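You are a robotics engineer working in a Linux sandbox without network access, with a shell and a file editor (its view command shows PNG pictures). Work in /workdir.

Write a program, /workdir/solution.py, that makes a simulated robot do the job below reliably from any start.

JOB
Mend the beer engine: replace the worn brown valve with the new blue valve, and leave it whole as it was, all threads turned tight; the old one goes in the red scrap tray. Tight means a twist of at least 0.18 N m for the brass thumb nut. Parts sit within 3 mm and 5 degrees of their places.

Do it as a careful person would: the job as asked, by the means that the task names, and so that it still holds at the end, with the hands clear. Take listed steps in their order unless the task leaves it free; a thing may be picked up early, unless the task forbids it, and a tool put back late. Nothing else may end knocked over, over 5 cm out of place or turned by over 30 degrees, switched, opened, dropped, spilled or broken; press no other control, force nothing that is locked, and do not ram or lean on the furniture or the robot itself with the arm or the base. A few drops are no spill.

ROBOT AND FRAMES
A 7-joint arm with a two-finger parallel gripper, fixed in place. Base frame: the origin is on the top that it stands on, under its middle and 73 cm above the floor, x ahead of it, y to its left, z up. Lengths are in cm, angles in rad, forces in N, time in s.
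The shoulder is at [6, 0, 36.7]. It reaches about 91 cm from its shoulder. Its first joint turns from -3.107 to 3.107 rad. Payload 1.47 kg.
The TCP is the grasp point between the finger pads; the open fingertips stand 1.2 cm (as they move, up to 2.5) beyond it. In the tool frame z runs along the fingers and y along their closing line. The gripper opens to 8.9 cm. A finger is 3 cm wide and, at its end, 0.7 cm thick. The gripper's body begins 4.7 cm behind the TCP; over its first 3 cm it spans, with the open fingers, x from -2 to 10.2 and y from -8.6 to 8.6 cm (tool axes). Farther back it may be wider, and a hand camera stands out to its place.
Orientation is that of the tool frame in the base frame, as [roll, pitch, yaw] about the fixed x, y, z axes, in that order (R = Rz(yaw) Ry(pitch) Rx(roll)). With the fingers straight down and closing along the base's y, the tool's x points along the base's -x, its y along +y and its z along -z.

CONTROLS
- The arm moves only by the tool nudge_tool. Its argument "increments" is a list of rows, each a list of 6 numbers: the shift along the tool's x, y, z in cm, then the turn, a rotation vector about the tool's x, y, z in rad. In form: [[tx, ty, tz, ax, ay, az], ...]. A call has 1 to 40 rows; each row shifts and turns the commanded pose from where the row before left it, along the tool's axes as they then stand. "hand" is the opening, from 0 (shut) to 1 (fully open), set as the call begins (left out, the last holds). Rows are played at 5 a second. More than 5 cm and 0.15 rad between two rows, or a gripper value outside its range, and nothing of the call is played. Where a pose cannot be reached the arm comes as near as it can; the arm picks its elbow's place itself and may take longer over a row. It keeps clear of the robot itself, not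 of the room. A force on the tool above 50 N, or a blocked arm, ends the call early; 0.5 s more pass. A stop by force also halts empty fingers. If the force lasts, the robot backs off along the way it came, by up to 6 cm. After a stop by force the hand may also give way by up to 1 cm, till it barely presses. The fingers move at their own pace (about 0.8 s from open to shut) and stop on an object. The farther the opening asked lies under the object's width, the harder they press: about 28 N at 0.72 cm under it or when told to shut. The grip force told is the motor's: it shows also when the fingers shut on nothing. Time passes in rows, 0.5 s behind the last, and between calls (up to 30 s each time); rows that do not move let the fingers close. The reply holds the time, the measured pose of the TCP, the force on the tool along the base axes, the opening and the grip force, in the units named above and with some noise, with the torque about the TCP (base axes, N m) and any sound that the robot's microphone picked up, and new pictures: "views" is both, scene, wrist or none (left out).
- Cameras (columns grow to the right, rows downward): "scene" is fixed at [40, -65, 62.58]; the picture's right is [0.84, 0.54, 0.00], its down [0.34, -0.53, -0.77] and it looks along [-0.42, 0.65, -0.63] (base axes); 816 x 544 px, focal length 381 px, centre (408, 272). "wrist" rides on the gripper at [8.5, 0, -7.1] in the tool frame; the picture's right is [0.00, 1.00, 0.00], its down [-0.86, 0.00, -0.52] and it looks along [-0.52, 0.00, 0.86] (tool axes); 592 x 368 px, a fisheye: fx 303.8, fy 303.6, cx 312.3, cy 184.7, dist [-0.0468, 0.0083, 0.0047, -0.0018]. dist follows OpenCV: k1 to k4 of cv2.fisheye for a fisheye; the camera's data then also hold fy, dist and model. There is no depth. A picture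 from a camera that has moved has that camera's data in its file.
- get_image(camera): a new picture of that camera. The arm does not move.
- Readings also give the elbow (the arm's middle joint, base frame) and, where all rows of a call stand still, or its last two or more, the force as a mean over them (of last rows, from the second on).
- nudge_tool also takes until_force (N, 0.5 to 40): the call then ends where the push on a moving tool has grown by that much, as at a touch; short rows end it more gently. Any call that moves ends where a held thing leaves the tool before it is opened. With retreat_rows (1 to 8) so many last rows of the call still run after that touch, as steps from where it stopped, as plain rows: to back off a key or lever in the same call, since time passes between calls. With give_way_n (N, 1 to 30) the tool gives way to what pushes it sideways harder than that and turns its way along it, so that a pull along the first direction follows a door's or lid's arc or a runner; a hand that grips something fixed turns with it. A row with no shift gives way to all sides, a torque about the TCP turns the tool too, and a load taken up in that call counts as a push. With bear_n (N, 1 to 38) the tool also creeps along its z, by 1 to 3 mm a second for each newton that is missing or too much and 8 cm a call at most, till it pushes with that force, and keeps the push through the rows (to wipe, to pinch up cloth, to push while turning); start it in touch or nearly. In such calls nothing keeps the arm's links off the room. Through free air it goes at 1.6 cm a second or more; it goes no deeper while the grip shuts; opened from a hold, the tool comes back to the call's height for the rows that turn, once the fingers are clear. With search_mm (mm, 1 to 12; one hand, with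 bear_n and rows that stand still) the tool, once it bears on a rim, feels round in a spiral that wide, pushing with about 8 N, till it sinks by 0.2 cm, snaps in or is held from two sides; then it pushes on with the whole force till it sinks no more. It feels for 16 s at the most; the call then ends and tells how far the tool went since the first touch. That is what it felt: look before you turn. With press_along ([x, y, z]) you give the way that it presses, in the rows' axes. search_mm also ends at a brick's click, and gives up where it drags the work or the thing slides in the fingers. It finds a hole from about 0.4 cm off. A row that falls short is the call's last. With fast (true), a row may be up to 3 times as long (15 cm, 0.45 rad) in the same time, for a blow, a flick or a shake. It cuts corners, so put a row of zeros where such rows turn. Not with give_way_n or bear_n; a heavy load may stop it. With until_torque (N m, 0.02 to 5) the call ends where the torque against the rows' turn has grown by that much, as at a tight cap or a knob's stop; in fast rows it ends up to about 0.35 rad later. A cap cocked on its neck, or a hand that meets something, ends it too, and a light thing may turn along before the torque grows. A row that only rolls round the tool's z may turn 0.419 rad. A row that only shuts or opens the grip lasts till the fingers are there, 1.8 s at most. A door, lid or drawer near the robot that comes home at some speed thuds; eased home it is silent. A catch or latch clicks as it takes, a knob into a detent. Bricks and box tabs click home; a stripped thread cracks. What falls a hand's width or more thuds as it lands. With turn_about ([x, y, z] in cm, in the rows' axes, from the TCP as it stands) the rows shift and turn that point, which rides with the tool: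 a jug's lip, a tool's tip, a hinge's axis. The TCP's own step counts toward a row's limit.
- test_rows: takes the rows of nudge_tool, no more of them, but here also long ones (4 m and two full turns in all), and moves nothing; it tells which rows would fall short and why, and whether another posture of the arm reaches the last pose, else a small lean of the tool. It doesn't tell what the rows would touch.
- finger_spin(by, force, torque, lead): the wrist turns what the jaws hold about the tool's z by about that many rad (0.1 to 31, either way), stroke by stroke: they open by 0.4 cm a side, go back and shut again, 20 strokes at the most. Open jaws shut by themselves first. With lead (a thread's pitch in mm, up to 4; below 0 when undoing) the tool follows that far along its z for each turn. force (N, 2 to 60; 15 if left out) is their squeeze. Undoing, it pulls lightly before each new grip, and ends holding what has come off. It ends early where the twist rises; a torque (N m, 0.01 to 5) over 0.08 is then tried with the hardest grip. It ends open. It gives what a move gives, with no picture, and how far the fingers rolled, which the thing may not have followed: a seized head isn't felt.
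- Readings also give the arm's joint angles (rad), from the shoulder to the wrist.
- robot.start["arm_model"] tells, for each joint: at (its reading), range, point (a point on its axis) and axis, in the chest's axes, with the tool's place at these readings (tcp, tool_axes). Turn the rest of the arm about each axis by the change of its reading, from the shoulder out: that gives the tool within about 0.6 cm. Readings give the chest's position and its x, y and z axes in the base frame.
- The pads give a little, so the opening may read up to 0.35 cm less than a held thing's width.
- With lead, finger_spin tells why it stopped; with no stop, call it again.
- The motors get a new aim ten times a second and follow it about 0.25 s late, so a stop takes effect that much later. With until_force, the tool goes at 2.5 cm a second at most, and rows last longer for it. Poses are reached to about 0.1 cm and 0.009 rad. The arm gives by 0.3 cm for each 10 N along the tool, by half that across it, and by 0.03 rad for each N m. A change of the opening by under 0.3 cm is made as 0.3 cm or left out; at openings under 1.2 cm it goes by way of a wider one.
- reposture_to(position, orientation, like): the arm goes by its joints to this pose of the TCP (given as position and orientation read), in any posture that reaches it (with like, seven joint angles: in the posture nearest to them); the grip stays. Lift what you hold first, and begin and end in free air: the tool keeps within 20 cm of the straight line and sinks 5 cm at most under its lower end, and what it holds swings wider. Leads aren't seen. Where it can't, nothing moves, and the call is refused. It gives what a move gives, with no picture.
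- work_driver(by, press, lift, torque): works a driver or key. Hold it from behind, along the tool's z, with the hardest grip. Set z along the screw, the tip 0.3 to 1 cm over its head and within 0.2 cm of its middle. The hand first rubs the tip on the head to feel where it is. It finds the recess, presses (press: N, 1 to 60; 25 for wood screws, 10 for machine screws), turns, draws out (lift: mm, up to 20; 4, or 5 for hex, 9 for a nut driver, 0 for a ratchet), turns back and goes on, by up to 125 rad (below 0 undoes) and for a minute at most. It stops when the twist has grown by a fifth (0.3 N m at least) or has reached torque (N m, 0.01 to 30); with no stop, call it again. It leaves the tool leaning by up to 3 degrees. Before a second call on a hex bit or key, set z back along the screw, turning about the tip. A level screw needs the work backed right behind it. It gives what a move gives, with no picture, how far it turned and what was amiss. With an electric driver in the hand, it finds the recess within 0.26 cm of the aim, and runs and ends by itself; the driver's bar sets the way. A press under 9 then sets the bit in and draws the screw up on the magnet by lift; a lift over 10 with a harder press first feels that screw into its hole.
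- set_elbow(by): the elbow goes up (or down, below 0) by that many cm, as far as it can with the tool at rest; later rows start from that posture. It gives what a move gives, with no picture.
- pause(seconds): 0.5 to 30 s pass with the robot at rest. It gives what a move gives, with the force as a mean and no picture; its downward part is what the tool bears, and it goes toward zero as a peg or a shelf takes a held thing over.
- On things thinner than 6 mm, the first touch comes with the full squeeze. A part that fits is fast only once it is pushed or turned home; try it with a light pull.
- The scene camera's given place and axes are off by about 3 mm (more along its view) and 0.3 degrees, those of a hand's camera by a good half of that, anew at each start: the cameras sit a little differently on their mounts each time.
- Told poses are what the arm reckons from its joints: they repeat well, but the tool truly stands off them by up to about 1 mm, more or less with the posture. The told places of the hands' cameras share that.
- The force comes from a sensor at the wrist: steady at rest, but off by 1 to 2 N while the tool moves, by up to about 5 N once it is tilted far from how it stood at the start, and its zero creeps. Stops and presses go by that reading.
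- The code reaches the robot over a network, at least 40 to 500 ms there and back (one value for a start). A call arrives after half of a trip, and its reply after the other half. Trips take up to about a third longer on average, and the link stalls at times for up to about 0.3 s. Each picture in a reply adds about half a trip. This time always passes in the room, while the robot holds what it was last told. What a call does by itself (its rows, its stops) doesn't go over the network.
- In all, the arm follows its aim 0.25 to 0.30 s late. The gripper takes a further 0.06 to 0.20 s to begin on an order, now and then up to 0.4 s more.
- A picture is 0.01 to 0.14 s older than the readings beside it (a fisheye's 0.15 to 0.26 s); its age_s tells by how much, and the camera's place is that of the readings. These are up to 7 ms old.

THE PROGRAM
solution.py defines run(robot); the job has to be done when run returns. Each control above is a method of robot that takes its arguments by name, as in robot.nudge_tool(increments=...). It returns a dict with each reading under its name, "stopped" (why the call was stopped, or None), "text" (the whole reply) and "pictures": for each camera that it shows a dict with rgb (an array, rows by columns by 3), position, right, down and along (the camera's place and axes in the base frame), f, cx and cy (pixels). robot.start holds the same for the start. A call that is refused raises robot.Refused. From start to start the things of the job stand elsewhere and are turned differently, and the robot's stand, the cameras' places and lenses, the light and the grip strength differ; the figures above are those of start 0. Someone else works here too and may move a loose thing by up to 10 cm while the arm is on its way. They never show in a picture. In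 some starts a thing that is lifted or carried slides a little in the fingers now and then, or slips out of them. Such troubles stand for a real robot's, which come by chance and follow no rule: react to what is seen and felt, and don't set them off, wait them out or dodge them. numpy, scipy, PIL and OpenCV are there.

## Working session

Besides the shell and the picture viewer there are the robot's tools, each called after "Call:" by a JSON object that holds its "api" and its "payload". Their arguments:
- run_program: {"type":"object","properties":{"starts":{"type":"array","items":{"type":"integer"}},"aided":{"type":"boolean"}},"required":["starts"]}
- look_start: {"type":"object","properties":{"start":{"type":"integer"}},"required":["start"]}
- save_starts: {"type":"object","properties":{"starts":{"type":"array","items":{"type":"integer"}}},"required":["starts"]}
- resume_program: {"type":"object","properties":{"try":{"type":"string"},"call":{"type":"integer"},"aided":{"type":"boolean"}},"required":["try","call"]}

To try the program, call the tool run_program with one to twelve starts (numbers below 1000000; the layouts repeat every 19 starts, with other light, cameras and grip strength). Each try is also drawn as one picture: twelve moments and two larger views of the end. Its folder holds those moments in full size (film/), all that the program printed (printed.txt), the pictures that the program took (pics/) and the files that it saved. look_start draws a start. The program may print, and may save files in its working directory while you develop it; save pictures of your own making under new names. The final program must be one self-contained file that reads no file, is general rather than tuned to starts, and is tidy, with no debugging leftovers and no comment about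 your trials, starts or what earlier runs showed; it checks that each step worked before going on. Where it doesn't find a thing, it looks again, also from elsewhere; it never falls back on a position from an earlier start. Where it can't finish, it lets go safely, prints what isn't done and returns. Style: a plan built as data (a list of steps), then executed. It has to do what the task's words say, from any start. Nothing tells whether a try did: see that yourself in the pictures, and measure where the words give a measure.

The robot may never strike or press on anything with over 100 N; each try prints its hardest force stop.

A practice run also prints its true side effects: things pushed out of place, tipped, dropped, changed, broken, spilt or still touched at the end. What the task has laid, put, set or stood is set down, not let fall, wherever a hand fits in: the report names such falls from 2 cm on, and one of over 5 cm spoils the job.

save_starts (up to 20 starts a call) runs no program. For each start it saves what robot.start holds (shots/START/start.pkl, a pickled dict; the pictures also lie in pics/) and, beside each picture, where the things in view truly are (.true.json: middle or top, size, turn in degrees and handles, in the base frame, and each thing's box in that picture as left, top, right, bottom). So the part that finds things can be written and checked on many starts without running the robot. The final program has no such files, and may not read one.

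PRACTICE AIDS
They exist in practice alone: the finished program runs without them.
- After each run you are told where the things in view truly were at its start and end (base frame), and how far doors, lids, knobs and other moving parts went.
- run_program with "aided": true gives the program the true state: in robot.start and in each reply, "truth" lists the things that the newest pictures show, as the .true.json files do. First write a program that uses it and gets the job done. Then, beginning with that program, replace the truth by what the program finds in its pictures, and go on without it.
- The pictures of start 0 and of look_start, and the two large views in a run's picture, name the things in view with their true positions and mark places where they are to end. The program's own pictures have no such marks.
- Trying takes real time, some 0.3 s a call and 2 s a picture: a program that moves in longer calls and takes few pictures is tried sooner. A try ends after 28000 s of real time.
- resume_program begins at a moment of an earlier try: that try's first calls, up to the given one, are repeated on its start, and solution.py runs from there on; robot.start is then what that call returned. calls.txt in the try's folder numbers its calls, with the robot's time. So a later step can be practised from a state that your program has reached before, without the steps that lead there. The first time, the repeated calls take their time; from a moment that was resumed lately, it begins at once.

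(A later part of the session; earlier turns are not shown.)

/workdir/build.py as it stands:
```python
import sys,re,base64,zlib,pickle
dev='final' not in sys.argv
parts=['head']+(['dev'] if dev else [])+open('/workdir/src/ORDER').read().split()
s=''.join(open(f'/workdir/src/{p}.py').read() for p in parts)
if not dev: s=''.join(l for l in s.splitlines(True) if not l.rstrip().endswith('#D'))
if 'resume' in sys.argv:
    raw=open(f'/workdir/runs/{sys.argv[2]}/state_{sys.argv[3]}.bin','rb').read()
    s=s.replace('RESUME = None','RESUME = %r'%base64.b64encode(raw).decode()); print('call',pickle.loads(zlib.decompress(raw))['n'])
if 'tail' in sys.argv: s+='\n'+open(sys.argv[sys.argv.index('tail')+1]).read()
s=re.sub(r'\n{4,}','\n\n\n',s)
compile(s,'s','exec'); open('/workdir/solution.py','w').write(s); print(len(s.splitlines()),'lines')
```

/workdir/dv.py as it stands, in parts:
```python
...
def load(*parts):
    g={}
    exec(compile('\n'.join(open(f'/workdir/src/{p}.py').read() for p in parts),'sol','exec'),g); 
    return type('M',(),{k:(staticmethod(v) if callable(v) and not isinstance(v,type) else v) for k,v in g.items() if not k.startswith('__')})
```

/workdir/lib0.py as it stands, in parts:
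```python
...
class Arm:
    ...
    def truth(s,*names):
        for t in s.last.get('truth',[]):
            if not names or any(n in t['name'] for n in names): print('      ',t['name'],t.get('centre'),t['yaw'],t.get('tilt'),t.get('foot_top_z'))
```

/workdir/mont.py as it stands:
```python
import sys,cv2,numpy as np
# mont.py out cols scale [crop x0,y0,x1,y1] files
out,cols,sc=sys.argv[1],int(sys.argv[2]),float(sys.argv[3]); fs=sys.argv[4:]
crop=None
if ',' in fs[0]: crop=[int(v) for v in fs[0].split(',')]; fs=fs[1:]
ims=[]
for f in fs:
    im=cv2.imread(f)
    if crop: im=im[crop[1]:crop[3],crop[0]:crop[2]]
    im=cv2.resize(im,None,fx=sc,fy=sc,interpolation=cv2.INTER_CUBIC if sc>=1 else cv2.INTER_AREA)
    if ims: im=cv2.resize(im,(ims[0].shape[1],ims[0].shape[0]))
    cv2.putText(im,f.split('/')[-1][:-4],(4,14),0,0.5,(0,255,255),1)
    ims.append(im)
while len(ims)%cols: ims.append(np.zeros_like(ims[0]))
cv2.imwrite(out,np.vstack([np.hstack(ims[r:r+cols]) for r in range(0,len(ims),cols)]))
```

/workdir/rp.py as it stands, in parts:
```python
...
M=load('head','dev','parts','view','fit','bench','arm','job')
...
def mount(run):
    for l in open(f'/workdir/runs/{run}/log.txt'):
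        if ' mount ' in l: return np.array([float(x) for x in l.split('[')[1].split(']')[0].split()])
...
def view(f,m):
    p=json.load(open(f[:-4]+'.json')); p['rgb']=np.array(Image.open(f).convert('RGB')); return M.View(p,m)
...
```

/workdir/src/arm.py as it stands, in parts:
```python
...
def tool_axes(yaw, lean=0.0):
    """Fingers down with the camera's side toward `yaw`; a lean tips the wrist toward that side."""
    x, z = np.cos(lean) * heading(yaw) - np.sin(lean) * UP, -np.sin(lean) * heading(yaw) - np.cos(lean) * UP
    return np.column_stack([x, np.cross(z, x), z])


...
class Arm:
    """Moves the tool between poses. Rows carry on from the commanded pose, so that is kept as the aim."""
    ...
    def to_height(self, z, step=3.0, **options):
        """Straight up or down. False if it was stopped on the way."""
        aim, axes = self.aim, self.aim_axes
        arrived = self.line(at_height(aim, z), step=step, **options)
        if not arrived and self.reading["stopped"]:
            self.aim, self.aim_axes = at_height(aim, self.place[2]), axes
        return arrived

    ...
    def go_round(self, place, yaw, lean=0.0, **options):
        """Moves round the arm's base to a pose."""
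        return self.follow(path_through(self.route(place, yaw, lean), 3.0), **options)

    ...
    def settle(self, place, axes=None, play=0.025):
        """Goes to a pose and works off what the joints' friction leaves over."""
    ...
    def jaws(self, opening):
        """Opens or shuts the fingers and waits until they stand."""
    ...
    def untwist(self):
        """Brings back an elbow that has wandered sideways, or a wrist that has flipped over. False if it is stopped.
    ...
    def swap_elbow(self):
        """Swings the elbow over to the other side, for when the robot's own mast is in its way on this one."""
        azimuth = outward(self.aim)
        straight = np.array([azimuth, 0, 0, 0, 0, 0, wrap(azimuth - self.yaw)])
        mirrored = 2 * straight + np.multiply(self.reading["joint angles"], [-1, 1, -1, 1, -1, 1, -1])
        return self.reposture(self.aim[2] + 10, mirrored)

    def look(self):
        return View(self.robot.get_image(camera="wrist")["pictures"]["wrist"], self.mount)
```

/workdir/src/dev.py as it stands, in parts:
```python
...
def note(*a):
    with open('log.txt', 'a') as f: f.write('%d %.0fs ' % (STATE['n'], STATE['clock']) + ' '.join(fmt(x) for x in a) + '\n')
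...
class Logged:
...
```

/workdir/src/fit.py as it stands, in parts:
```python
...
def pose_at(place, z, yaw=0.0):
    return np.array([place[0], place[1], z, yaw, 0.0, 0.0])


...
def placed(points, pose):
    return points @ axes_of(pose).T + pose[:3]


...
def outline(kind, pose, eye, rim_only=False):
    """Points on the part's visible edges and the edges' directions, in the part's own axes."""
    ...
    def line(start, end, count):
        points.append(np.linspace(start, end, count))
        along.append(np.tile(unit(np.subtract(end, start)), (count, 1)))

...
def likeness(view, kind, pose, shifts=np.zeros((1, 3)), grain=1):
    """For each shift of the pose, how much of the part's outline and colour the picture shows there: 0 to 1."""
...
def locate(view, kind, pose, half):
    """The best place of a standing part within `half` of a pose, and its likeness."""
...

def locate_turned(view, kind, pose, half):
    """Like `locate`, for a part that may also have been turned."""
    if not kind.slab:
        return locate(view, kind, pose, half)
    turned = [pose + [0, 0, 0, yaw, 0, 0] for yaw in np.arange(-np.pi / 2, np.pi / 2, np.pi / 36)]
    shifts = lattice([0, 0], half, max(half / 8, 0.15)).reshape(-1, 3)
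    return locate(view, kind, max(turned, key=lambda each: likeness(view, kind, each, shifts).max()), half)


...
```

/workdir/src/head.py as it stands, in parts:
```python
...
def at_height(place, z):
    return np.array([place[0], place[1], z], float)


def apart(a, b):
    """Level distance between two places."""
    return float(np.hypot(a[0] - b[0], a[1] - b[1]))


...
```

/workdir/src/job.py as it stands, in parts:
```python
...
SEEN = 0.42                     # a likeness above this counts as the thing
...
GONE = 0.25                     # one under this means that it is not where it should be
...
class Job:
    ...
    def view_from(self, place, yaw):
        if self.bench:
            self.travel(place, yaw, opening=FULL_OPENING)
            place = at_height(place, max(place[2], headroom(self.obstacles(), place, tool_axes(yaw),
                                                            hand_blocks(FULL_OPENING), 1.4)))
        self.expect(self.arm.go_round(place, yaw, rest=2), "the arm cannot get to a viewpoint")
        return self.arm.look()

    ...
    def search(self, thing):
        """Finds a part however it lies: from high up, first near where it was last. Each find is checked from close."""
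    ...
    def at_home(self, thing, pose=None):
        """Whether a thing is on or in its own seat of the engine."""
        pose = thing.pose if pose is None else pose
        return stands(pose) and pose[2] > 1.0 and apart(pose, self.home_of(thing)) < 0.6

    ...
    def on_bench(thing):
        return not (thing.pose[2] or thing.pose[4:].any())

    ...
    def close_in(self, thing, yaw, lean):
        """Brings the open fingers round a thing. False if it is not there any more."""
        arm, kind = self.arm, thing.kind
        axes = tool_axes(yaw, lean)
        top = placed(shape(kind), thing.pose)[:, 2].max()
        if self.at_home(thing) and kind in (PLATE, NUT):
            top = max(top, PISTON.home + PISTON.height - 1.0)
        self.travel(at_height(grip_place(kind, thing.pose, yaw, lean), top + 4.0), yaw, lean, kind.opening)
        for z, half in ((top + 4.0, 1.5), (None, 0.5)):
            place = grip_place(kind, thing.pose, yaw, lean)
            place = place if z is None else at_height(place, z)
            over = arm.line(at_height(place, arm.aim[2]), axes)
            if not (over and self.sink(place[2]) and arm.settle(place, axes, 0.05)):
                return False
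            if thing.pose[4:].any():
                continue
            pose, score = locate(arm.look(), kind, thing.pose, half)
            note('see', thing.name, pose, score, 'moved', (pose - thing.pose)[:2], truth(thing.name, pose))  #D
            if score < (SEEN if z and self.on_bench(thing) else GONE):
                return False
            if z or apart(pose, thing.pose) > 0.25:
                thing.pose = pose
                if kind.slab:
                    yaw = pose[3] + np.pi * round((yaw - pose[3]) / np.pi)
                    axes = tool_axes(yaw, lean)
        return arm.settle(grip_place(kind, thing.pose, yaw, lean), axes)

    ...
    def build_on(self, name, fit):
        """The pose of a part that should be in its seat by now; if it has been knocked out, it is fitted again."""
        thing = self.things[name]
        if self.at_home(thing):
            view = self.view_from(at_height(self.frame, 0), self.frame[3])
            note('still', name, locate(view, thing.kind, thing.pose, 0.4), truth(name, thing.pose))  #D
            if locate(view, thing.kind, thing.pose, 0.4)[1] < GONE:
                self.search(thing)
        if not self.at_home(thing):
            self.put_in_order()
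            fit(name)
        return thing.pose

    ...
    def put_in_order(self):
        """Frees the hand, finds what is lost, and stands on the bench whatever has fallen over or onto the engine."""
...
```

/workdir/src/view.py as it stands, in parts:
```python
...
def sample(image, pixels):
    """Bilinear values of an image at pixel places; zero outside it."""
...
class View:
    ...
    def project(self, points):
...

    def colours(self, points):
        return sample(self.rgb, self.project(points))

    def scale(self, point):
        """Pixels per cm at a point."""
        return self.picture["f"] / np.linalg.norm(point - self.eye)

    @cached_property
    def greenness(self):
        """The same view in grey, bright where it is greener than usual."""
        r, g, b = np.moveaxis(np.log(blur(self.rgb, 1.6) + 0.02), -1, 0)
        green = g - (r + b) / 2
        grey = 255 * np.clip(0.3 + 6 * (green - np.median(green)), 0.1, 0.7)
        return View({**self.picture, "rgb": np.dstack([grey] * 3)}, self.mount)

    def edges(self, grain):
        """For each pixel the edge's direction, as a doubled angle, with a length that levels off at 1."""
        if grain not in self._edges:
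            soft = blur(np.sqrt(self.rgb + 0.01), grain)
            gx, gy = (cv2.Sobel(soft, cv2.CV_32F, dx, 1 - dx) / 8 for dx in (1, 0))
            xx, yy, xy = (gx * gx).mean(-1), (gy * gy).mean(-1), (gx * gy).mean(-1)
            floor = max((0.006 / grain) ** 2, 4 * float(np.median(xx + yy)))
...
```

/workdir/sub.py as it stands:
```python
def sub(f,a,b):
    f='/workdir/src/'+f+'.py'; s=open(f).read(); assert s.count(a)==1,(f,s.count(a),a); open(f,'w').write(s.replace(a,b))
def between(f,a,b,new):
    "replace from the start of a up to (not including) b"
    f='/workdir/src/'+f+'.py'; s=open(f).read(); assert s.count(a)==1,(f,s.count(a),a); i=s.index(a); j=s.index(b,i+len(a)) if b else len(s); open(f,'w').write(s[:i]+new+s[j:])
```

```bash
cd /workdir && cut -c1-150 runs/054_start83/log.txt; ls runs/054_start83/pics/*wrist.png; python3 mont.py tmp/m.png 3 0.8 $(ls runs/054_start83/pics/*wrist.png | tail -9); mkdir -p keep && cp -r runs/054_start83 keep/
```

```text
238 427s engine 18.20 [34.25 6.57 2.20 0.004 0.00 0.00] 0.07 T(0.75 -0.87 z2.2 t0 y0.0)
241 431s engine 14.20 [35.06 6.48 2.20 0.004 0.00 0.00] 0.09 T(-0.06 -0.78 z2.2 t0 y0.0)
244 435s engine 9.00 [34.31 5.37 2.20 0.004 0.00 0.00] 0.31 T(0.69 0.33 z2.2 t0 y0.0)
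246 437s hold barrel [0.019 0.00 6.77] -0.00 seen [0.09 -0.001 6.60] w 5.60 H[0.13 -0.015 6.77]t0
249 440s track barrel slid [-0.09 0.02 0.03] 0.45 H[0.10 -0.015 6.79]t0
249 440s park barrel [4.20 -11.20 0.00] 0.00 0 0.80
249 440s carry 15 [7.40 7.40 7.40 5.73 5.73]
254 449s track barrel slid [0.03 -0.008 -0.05] 0.47 H[0.13 0.03 6.77]t1
256 452s down barrel [39.13 -5.62 0.03 0.005 -0.004 -0.000] False [0.40 -0.20 -0.40] T(0.07 0.01 z0.0 t0 y0.0)
263 460s bench 16.00 [39.00 -5.78 0.00 0.005 0.00 0.00] 0.33 T(0.20 0.18 z0.0 t0 y0.0)
266 464s bench 12.00 [39.04 -5.71 0.00 0.005 0.00 0.00] 0.39 T(0.16 0.11 z0.0 t0 y0.0)
269 468s bench 6.80 [39.27 -5.58 0.00 0.005 0.00 0.00] 0.33 T(-0.07 -0.02 z0.0 t0 y0.0)
runs/054_start83/pics/278_wrist.png
runs/054_start83/pics/281_wrist.png
runs/054_start83/pics/285_wrist.png
runs/054_start83/pics/287_wrist.png
runs/054_start83/pics/290_wrist.png
runs/054_start83/pics/295_wrist.png
runs/054_start83/pics/305_wrist.png
runs/054_start83/pics/308_wrist.png
runs/054_start83/pics/311_wrist.png
```

View /workdir/tmp/m.png

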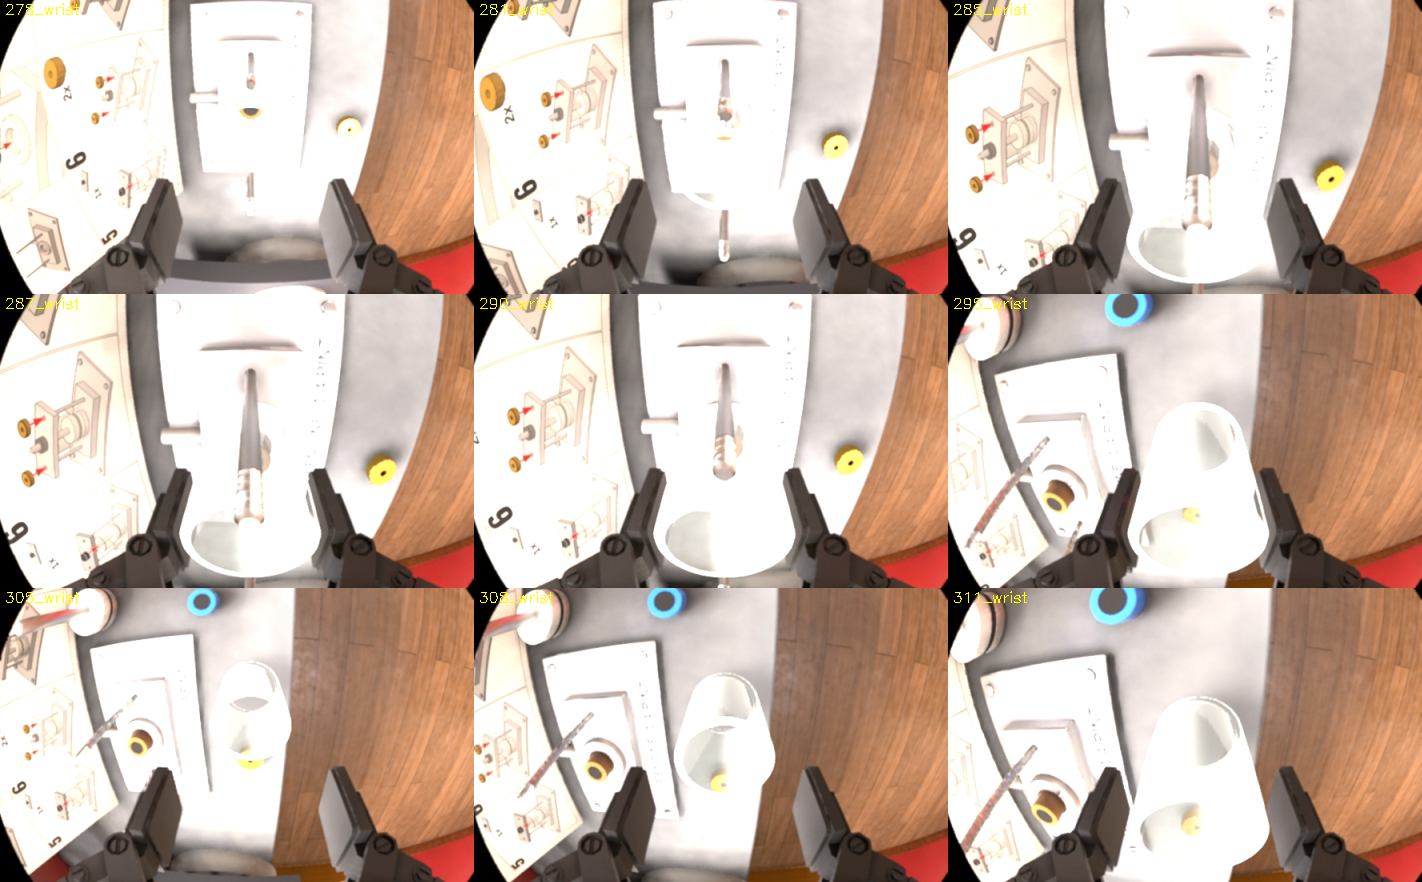

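```bash
cd /workdir; sed -n 1,42p src/view.py; cat > t32.py <<'E'
from rp import *
m=mount('053_start83')
def burnt(v,t,r): return cv2.erode((v.soft>t*v.white).all(-1).astype(np.float32),np.ones((r,r)))
for n,tp in ((278,(35,5.7,2.2)),(281,(35,5.7,2.2)),(285,(35,5.7,2.2)),(305,(39.2,-5.6,0)),(308,(39.2,-5.6,0)),(311,(39.2,-5.6,0))):
    v=view(f'/workdir/keep/054_start83/pics/{n}_wrist.png',m); pose=M.pose_at(np.array(tp)-[.12,.04,0],tp[2])
    px=v.project(M.placed(M.outline(M.BARREL,pose,v.eye)[0],pose))
    p,s=M.locate(v,M.BARREL,pose,0.5)
    print(n,v.white,'true %.2f'%M.likeness(v,M.BARREL,pose)[0],'best %.2f'%s,(p-pose)[:2],[ '%.2f'%M.sample(burnt(v,t,r),px).mean() for t in (0.97,0.93) for r in (3,5)])
E
python3 t32.py; ls shots | wc -l; ls shots/5 shots/5/pics
```

```text
# ---------------------------------------------------------------- pictures

def sample(image, pixels):
    """Bilinear values of an image at pixel places; zero outside it."""
    flat = pixels.reshape(-1, 2).astype(np.float32)
    count = len(flat)
    flat = np.pad(flat, ((0, -count % 1024), (0, 0))).reshape(-1, 1024, 2)
    values = cv2.remap(image, flat, None, cv2.INTER_LINEAR)
    return values.reshape(-1, *image.shape[2:])[:count].reshape(pixels.shape[:-1] + image.shape[2:])


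def blur(image, sigma):
    return cv2.GaussianBlur(image, (0, 0), sigma)


def tint(rgb, colour):
    """How strongly pixels show a colour, from 0 to 1, whatever their brightness."""
    r, g, b = np.moveaxis(rgb, -1, 0)
    top = np.maximum(np.maximum(r, g), b) + 0.04
    if colour == "brass":
        value = (np.minimum(r, g) - b - 0.7 * np.maximum(0.72 * r - g, 0) - 2 * np.maximum(g - 1.05 * r, 0)) / top * 2.2
    elif colour == "brown":
        value = np.minimum(2.0 * (r - b), 12.0 * (g - 0.85 * b - 0.15 * r)) / top
    elif colour == "blue":
        value = ((b - r) / top - 0.2) * 3.0 * (b > g)
    else:
        value = ((r - g) / top - 0.3) * 4.0 * (g - b < 0.35 * (r - b))
    return np.clip(value, 0, 1).astype(np.float32)


class View:
    """A picture and its camera. `mount` is the camera's shift and turn off its told place, in its own axes."""

    def __init__(self, picture, mount=None):
        self.picture = picture
        self.rgb = picture["rgb"].astype(np.float32) / 255
        self.remount(np.zeros(6) if mount is None else mount)
        self.soft, self._edges = blur(self.rgb, 0.6), {}
        self.white = np.maximum(self.rgb.max((0, 1)), 0.8)

    def remount(self, mount):
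278 [1. 1. 1.] true 0.04 best 0.04 [-0.11  0.2 ] ['0.97', '0.93', '0.98', '0.94']
281 [1. 1. 1.] true 0.06 best 0.08 [0.17 0.42] ['0.92', '0.85', '0.95', '0.88']
285 [1. 1. 1.] true 0.17 best 0.31 [-0.56 -0.29] ['0.80', '0.62', '0.85', '0.71']
305 [1. 1. 1.] true 0.30 best 0.33 [-0.07 -0.14] ['0.68', '0.44', '0.77', '0.59']
308 [1. 1. 1.] true 0.43 best 0.41 [0.24 0.03] ['0.53', '0.32', '0.66', '0.38']
311 [1. 1. 1.] true 0.32 best 0.33 [0.2  0.06] ['0.68', '0.60', '0.69', '0.64']
79
shots/5:
pics
start.pkl

shots/5/pics:
000_scene.json
000_scene.png
000_scene.true.json
000_wrist.json
000_wrist.png
000_wrist.true.json
```

Call:
{"api": "save_starts", "payload": {"starts": [79,80,81,82,83,84,85,86,87,88,89,90,91,92,93,94,100,108,112,118]}}

```text
shots/79: start.pkl, pics/000_scene.true.json, pics/000_wrist.true.json
shots/80: start.pkl, pics/000_scene.true.json, pics/000_wrist.true.json
shots/81: start.pkl, pics/000_scene.true.json, pics/000_wrist.true.json
shots/82: start.pkl, pics/000_scene.true.json, pics/000_wrist.true.json
shots/83: start.pkl, pics/000_scene.true.json, pics/000_wrist.true.json
shots/84: start.pkl, pics/000_scene.true.json, pics/000_wrist.true.json
shots/85: start.pkl, pics/000_scene.true.json, pics/000_wrist.true.json
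shots/86: start.pkl, pics/000_scene.true.json, pics/000_wrist.true.json
shots/87: start.pkl, pics/000_scene.true.json, pics/000_wrist.true.json
shots/88: start.pkl, pics/000_scene.true.json, pics/000_wrist.true.json
shots/89: start.pkl, pics/000_scene.true.json, pics/000_wrist.true.json
shots/90: start.pkl, pics/000_scene.true.json, pics/000_wrist.true.json
shots/91: start.pkl, pics/000_scene.true.json, pics/000_wrist.true.json
shots/92: start.pkl, pics/000_scene.true.json, pics/000_wrist.true.json
shots/93: start.pkl, pics/000_scene.true.json, pics/000_wrist.true.json
shots/94: start.pkl, pics/000_scene.true.json, pics/000_wrist.true.json
shots/100: start.pkl, pics/000_scene.true.json, pics/000_wrist.true.json
shots/108: start.pkl, pics/000_scene.true.json, pics/000_wrist.true.json
shots/112: start.pkl, pics/000_scene.true.json, pics/000_wrist.true.json
shots/118: start.pkl, pics/000_scene.true.json, pics/000_wrist.true.json
```

```bash
cd /workdir && cat > t33.py <<'E'
import glob,json,numpy as np,sys
from PIL import Image
out=[]
for d in glob.glob('/workdir/shots/*'):
    s=int(d.split('/')[-1]); im=np.array(Image.open(d+'/pics/000_wrist.png').convert('RGB'))/255
    f=np.r_[im[300:360,110:170].reshape(-1,3),im[300:360,440:500].reshape(-1,3)]
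    T=json.load(open(d+'/pics/000_wrist.true.json')); T=T if isinstance(T,list) else T.get('things',T)
    b=[t for t in T if 'barrel' in t['name']]
    w=im.max((0,1)); burnt=(im>0.96*np.maximum(w,.8)).all(-1); e=np.nan; mean=np.nan
    if b and b[0].get('box'):
        l,t,r,bo=[int(x) for x in b[0]['box']]; e=burnt[max(t,0):bo,max(l,0):r].mean(); mean=im[max(t,0):bo,max(l,0):r].mean()
    out.append((s,s%19,im[40:300,100:500].mean(),burnt.mean(),e,mean))
out.sort(key=lambda x:-x[2]); n=int(sys.argv[1])
for x in out[:n]+out[-n:]+[x for x in out if x[0] in (83,112)]: print('%d L%d mean %.2f burnt %.3f barrel burnt %.2f mean %.2f'%x)
print(len(out),'by barrel',[(x[0],round(x[4],2).item()) for x in sorted([x for x in out if x[4]==x[4]],key=lambda x:-x[4])[:14]], sum(x[4]==x[4] for x in out))
E
python3 t33.py 6
```

```text
83 L7 mean 0.50 burnt 0.000 barrel burnt nan mean nan
38 L0 mean 0.46 burnt 0.006 barrel burnt 0.00 mean 0.52
75 L18 mean 0.45 burnt 0.001 barrel burnt 0.00 mean 0.48
56 L18 mean 0.43 burnt 0.001 barrel burnt 0.00 mean 0.48
63 L6 mean 0.42 burnt 0.000 barrel burnt 0.00 mean 0.37
34 L15 mean 0.40 burnt 0.000 barrel burnt 0.00 mean 0.46
39 L1 mean 0.13 burnt 0.000 barrel burnt nan mean nan
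30 L11 mean 0.13 burnt 0.009 barrel burnt 0.00 mean 0.15
112 L17 mean 0.12 burnt 0.000 barrel burnt 0.00 mean 0.18
28 L9 mean 0.12 burnt 0.001 barrel burnt 0.00 mean 0.13
49 L11 mean 0.12 burnt 0.000 barrel burnt 0.00 mean 0.12
51 L13 mean 0.10 burnt 0.000 barrel burnt 0.00 mean 0.12
83 L7 mean 0.50 burnt 0.000 barrel burnt nan mean nan
112 L17 mean 0.12 burnt 0.000 barrel burnt 0.00 mean 0.18
99 by barrel [(89, 0.0), (38, 0.0), (40, 0.0), (30, 0.0), (75, 0.0), (56, 0.0), (63, 0.0), (34, 0.0), (91, 0.0), (25, 0.0), (2, 0.0), (18, 0.0), (71, 0.0), (76, 0.0)] 89
```

```bash
cd /workdir && cat > e8.py <<'E'
from sub import *
sub('view','''    @cached_property
    def greenness(self):''','''    @cached_property
    def burnt(self):
        """One where the picture is burnt out to white, else zero."""
        return cv2.erode((self.soft > 0.97 * self.white).all(-1).astype(np.float32), np.ones((3, 3)))

    @cached_property
    def greenness(self):''')
sub('fit','''def locate_turned(view''','''def confirm(view, kind, pose, half, least):
    """The pose of a part that should stand near a pose, or None if it is not there.

    A pale part cannot show where the picture is burnt out, so that much less of its outline is asked for."""
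    burnt = sample(view.burnt, view.project(placed(outline(kind, pose, view.eye)[0], pose)))
    shown = 1.0 if kind.paint else 1.0 - burnt.mean()
    found, score = locate(view, kind, pose, half)
    note('see', kind.height, found, score, 'shown', float(shown), 'moved', (found - pose)[:2])  #D
    if shown < 0.3:
        return pose
    return found if score > least * shown else None


def locate_turned(view''')
between('job','''            pose, score = locate(arm.look(), kind, thing.pose, half)
''','''            if z or apart(pose''','''            pose = confirm(arm.look(), kind, thing.pose, half, SEEN if z and self.on_bench(thing) else GONE)
            if pose is None:
                return False
            note('at', thing.name, truth(thing.name, pose))  #D
''')
between('job','''            view = self.view_from(at_height(self.frame, 0), self.frame[3])
''','''        if not self.at_home(thing):
            self.put_in_order()''','''            view, seated = self.view_from(at_height(self.frame, 0), self.frame[3]), thing.pose
            if confirm(view, thing.kind, seated, 0.4, GONE) is None:
                self.search(thing)
                thing.pose = seated if self.at_home(thing) else thing.pose
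''')
E
python3 e8.py && cat > exp/x301.py <<'E'
def run(robot):
    robot = Logged(robot); arm = Arm(robot)
    def show(tag): print(tag, np.round(arm.place, 2).tolist(), np.round(arm.reading['joint angles'], 2).tolist(), 'reach' in arm.reading['text'], arm.reading['stopped'])
    arm.jaws(4.2); arm.to_height(34)
    p = np.array([25.4, 5.7, 0]); yaw = 0.0
    arm.go_round(np.array([36, 5.7, 34.]), 0.0)
    for side in (1, -1):
        arm.go_round(np.array([36, 5.7, 30.]), 0.0); arm.untwist()
        arm.go_round(np.array([32, 5.7 + 4 * side, 22]), yaw)
        arm.go_round(at_height(p, 19), yaw); show('over %s' % side)
        for k in range(2):
            arm.line(at_height(p, arm.aim[2])); arm.to_height(15.7, 1.0, until_force=4); arm.settle(at_height(p, 15.7), tool_axes(yaw))
            arm.to_height(14.88, 0.1, until_force=4); show('  entered')
            if arm.place[2] < 15.0: break
            print(arm.swap_elbow()); show('  swapped')
        arm.to_height(30)
E
python3 build.py tail exp/x301.py
```

```text
2118 lines
```

Call:
{"api": "run_program", "payload": {"starts": [62], "aided": true}}

```text
start 62: the program ran to its end; ended at 66 s after 40 calls; force stops 0; side effects: none; picture: runs/056_start62/film.png
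truly, at the start (base frame, cm): blue valve middle [50.7, -2.3, 1.2], turned -97.0 degrees; clear barrel middle [30.0, 5.7, 6.2], turned 0.0 degrees; piston middle [30.0, 5.7, 8.7], turned 0.0 degrees; top plate middle [30.0, 5.7, 11.4], turned 0.0 degrees; brass thumb nut middle [25.4, 5.7, 12.1], turned 0.0 degrees; brass thumb nut middle [34.6, 5.7, 12.1], turned 0.0 degrees; scrap tray top [55.3, 9.7, 0.4], turned -17.0 degrees; leaflet middle [35.2, 27.9, 13.3], turned 1.0 degrees
truly, at the end (base frame, cm): blue valve middle [50.7, -2.3, 1.2], turned -97.0 degrees; clear barrel middle [30.0, 5.7, 6.2], turned 0.0 degrees; piston middle [30.0, 5.7, 8.7], turned 0.0 degrees; top plate middle [30.0, 5.7, 11.4], turned 0.0 degrees; brass thumb nut middle [25.4, 5.7, 12.1], turned 0.0 degrees; brass thumb nut middle [34.6, 5.7, 12.1], turned 0.0 degrees; scrap tray top [55.3, 9.7, 0.4], turned -17.0 degrees; leaflet middle [35.2, 27.9, 13.3], turned 1.0 degrees; red scrap tray middle [55.3, 9.7, 1.4], turned -17.0 degrees
over 1 [25.39, 5.71, 19.0] [0.24, -0.85, 0.07, 3.12, 0.07, 0.86, 0.24] False None
  entered [25.38, 5.71, 15.13] [0.04, -0.67, 0.42, 3.16, 0.43, 0.66, 0.03] False None
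True
  swapped [25.36, 5.67, 24.82] [0.28, -0.99, -0.0, 3.0, 0.0, 1.13, 0.28] False None
  entered [25.42, 5.8, 15.27] [0.04, -0.68, 0.41, 3.16, 0.43, 0.67, 0.03] False None
True
  swapped [25.36, 5.69, 24.87] [0.28, -1.0, 0.01, 3.0, 0.01, 1.13, 0.28] False None
over -1 [25.4, 5.66, 18.95] [0.29, -0.85, -0.01, 3.13, -0.01, 0.86, 0.29] False None
  entered [25.37, 5.71, 14.88] [0.52, -0.66, -0.4, 3.16, -0.42, 0.64, 0.53] False None
```

Call:
{"api": "save_starts", "payload": {"starts": [400,401,402,403,404,405,406,407,408,409,410,411,412,413,414,415,416,417,418,419]}}

```text
shots/400: start.pkl, pics/000_scene.true.json, pics/000_wrist.true.json
shots/401: start.pkl, pics/000_scene.true.json, pics/000_wrist.true.json
shots/402: start.pkl, pics/000_scene.true.json, pics/000_wrist.true.json
shots/403: start.pkl, pics/000_scene.true.json, pics/000_wrist.true.json
shots/404: start.pkl, pics/000_scene.true.json, pics/000_wrist.true.json
shots/405: start.pkl, pics/000_scene.true.json, pics/000_wrist.true.json
shots/406: start.pkl, pics/000_scene.true.json, pics/000_wrist.true.json
shots/407: start.pkl, pics/000_scene.true.json, pics/000_wrist.true.json
shots/408: start.pkl, pics/000_scene.true.json, pics/000_wrist.true.json
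shots/409: start.pkl, pics/000_scene.true.json, pics/000_wrist.true.json
shots/410: start.pkl, pics/000_scene.true.json, pics/000_wrist.true.json
shots/411: start.pkl, pics/000_scene.true.json, pics/000_wrist.true.json
shots/412: start.pkl, pics/000_scene.true.json, pics/000_wrist.true.json
shots/413: start.pkl, pics/000_scene.true.json, pics/000_wrist.true.json
shots/414: start.pkl, pics/000_scene.true.json, pics/000_wrist.true.json
shots/415: start.pkl, pics/000_scene.true.json, pics/000_wrist.true.json
shots/416: start.pkl, pics/000_scene.true.json, pics/000_wrist.true.json
shots/417: start.pkl, pics/000_scene.true.json, pics/000_wrist.true.json
shots/418: start.pkl, pics/000_scene.true.json, pics/000_wrist.true.json
shots/419: start.pkl, pics/000_scene.true.json, pics/000_wrist.true.json
```

Call:
{"api": "save_starts", "payload": {"starts": [420,421,422,423,424,425,426,427,428,429,430,431,432,433,434,435,436,437,438,439]}}

```text
shots/420: start.pkl, pics/000_scene.true.json, pics/000_wrist.true.json
shots/421: start.pkl, pics/000_scene.true.json, pics/000_wrist.true.json
shots/422: start.pkl, pics/000_scene.true.json, pics/000_wrist.true.json
shots/423: start.pkl, pics/000_scene.true.json, pics/000_wrist.true.json
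shots/424: start.pkl, pics/000_scene.true.json, pics/000_wrist.true.json
shots/425: start.pkl, pics/000_scene.true.json, pics/000_wrist.true.json
shots/426: start.pkl, pics/000_scene.true.json, pics/000_wrist.true.json
shots/427: start.pkl, pics/000_scene.true.json, pics/000_wrist.true.json
shots/428: start.pkl, pics/000_scene.true.json, pics/000_wrist.true.json
shots/429: start.pkl, pics/000_scene.true.json, pics/000_wrist.true.json
shots/430: start.pkl, pics/000_scene.true.json, pics/000_wrist.true.json
shots/431: start.pkl, pics/000_scene.true.json, pics/000_wrist.true.json
shots/432: start.pkl, pics/000_scene.true.json, pics/000_wrist.true.json
shots/433: start.pkl, pics/000_scene.true.json, pics/000_wrist.true.json
shots/434: start.pkl, pics/000_scene.true.json, pics/000_wrist.true.json
shots/435: start.pkl, pics/000_scene.true.json, pics/000_wrist.true.json
shots/436: start.pkl, pics/000_scene.true.json, pics/000_wrist.true.json
shots/437: start.pkl, pics/000_scene.true.json, pics/000_wrist.true.json
shots/438: start.pkl, pics/000_scene.true.json, pics/000_wrist.true.json
shots/439: start.pkl, pics/000_scene.true.json, pics/000_wrist.true.json
```

Call:
{"api": "save_starts", "payload": {"starts": [440,441,442,443,444,445,446,447,448,449,450,451,452,453,454,455,456,457,458,459]}}

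```text
shots/440: start.pkl, pics/000_scene.true.json, pics/000_wrist.true.json
shots/441: start.pkl, pics/000_scene.true.json, pics/000_wrist.true.json
shots/442: start.pkl, pics/000_scene.true.json, pics/000_wrist.true.json
shots/443: start.pkl, pics/000_scene.true.json, pics/000_wrist.true.json
shots/444: start.pkl, pics/000_scene.true.json, pics/000_wrist.true.json
shots/445: start.pkl, pics/000_scene.true.json, pics/000_wrist.true.json
shots/446: start.pkl, pics/000_scene.true.json, pics/000_wrist.true.json
shots/447: start.pkl, pics/000_scene.true.json, pics/000_wrist.true.json
shots/448: start.pkl, pics/000_scene.true.json, pics/000_wrist.true.json
shots/449: start.pkl, pics/000_scene.true.json, pics/000_wrist.true.json
shots/450: start.pkl, pics/000_scene.true.json, pics/000_wrist.true.json
shots/451: start.pkl, pics/000_scene.true.json, pics/000_wrist.true.json
shots/452: start.pkl, pics/000_scene.true.json, pics/000_wrist.true.json
shots/453: start.pkl, pics/000_scene.true.json, pics/000_wrist.true.json
shots/454: start.pkl, pics/000_scene.true.json, pics/000_wrist.true.json
shots/455: start.pkl, pics/000_scene.true.json, pics/000_wrist.true.json
shots/456: start.pkl, pics/000_scene.true.json, pics/000_wrist.true.json
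shots/457: start.pkl, pics/000_scene.true.json, pics/000_wrist.true.json
shots/458: start.pkl, pics/000_scene.true.json, pics/000_wrist.true.json
shots/459: start.pkl, pics/000_scene.true.json, pics/000_wrist.true.json
```

Call:
{"api": "save_starts", "payload": {"starts": [460,461,462,463,464,465,466,467,468,469,470,471,472,473,474,475,476,477,478,479]}}

```text
shots/460: start.pkl, pics/000_scene.true.json, pics/000_wrist.true.json
shots/461: start.pkl, pics/000_scene.true.json, pics/000_wrist.true.json
shots/462: start.pkl, pics/000_scene.true.json, pics/000_wrist.true.json
shots/463: start.pkl, pics/000_scene.true.json, pics/000_wrist.true.json
shots/464: start.pkl, pics/000_scene.true.json, pics/000_wrist.true.json
shots/465: start.pkl, pics/000_scene.true.json, pics/000_wrist.true.json
shots/466: start.pkl, pics/000_scene.true.json, pics/000_wrist.true.json
shots/467: start.pkl, pics/000_scene.true.json, pics/000_wrist.true.json
shots/468: start.pkl, pics/000_scene.true.json, pics/000_wrist.true.json
shots/469: start.pkl, pics/000_scene.true.json, pics/000_wrist.true.json
shots/470: start.pkl, pics/000_scene.true.json, pics/000_wrist.true.json
shots/471: start.pkl, pics/000_scene.true.json, pics/000_wrist.true.json
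shots/472: start.pkl, pics/000_scene.true.json, pics/000_wrist.true.json
shots/473: start.pkl, pics/000_scene.true.json, pics/000_wrist.true.json
shots/474: start.pkl, pics/000_scene.true.json, pics/000_wrist.true.json
shots/475: start.pkl, pics/000_scene.true.json, pics/000_wrist.true.json
shots/476: start.pkl, pics/000_scene.true.json, pics/000_wrist.true.json
shots/477: start.pkl, pics/000_scene.true.json, pics/000_wrist.true.json
shots/478: start.pkl, pics/000_scene.true.json, pics/000_wrist.true.json
shots/479: start.pkl, pics/000_scene.true.json, pics/000_wrist.true.json
```

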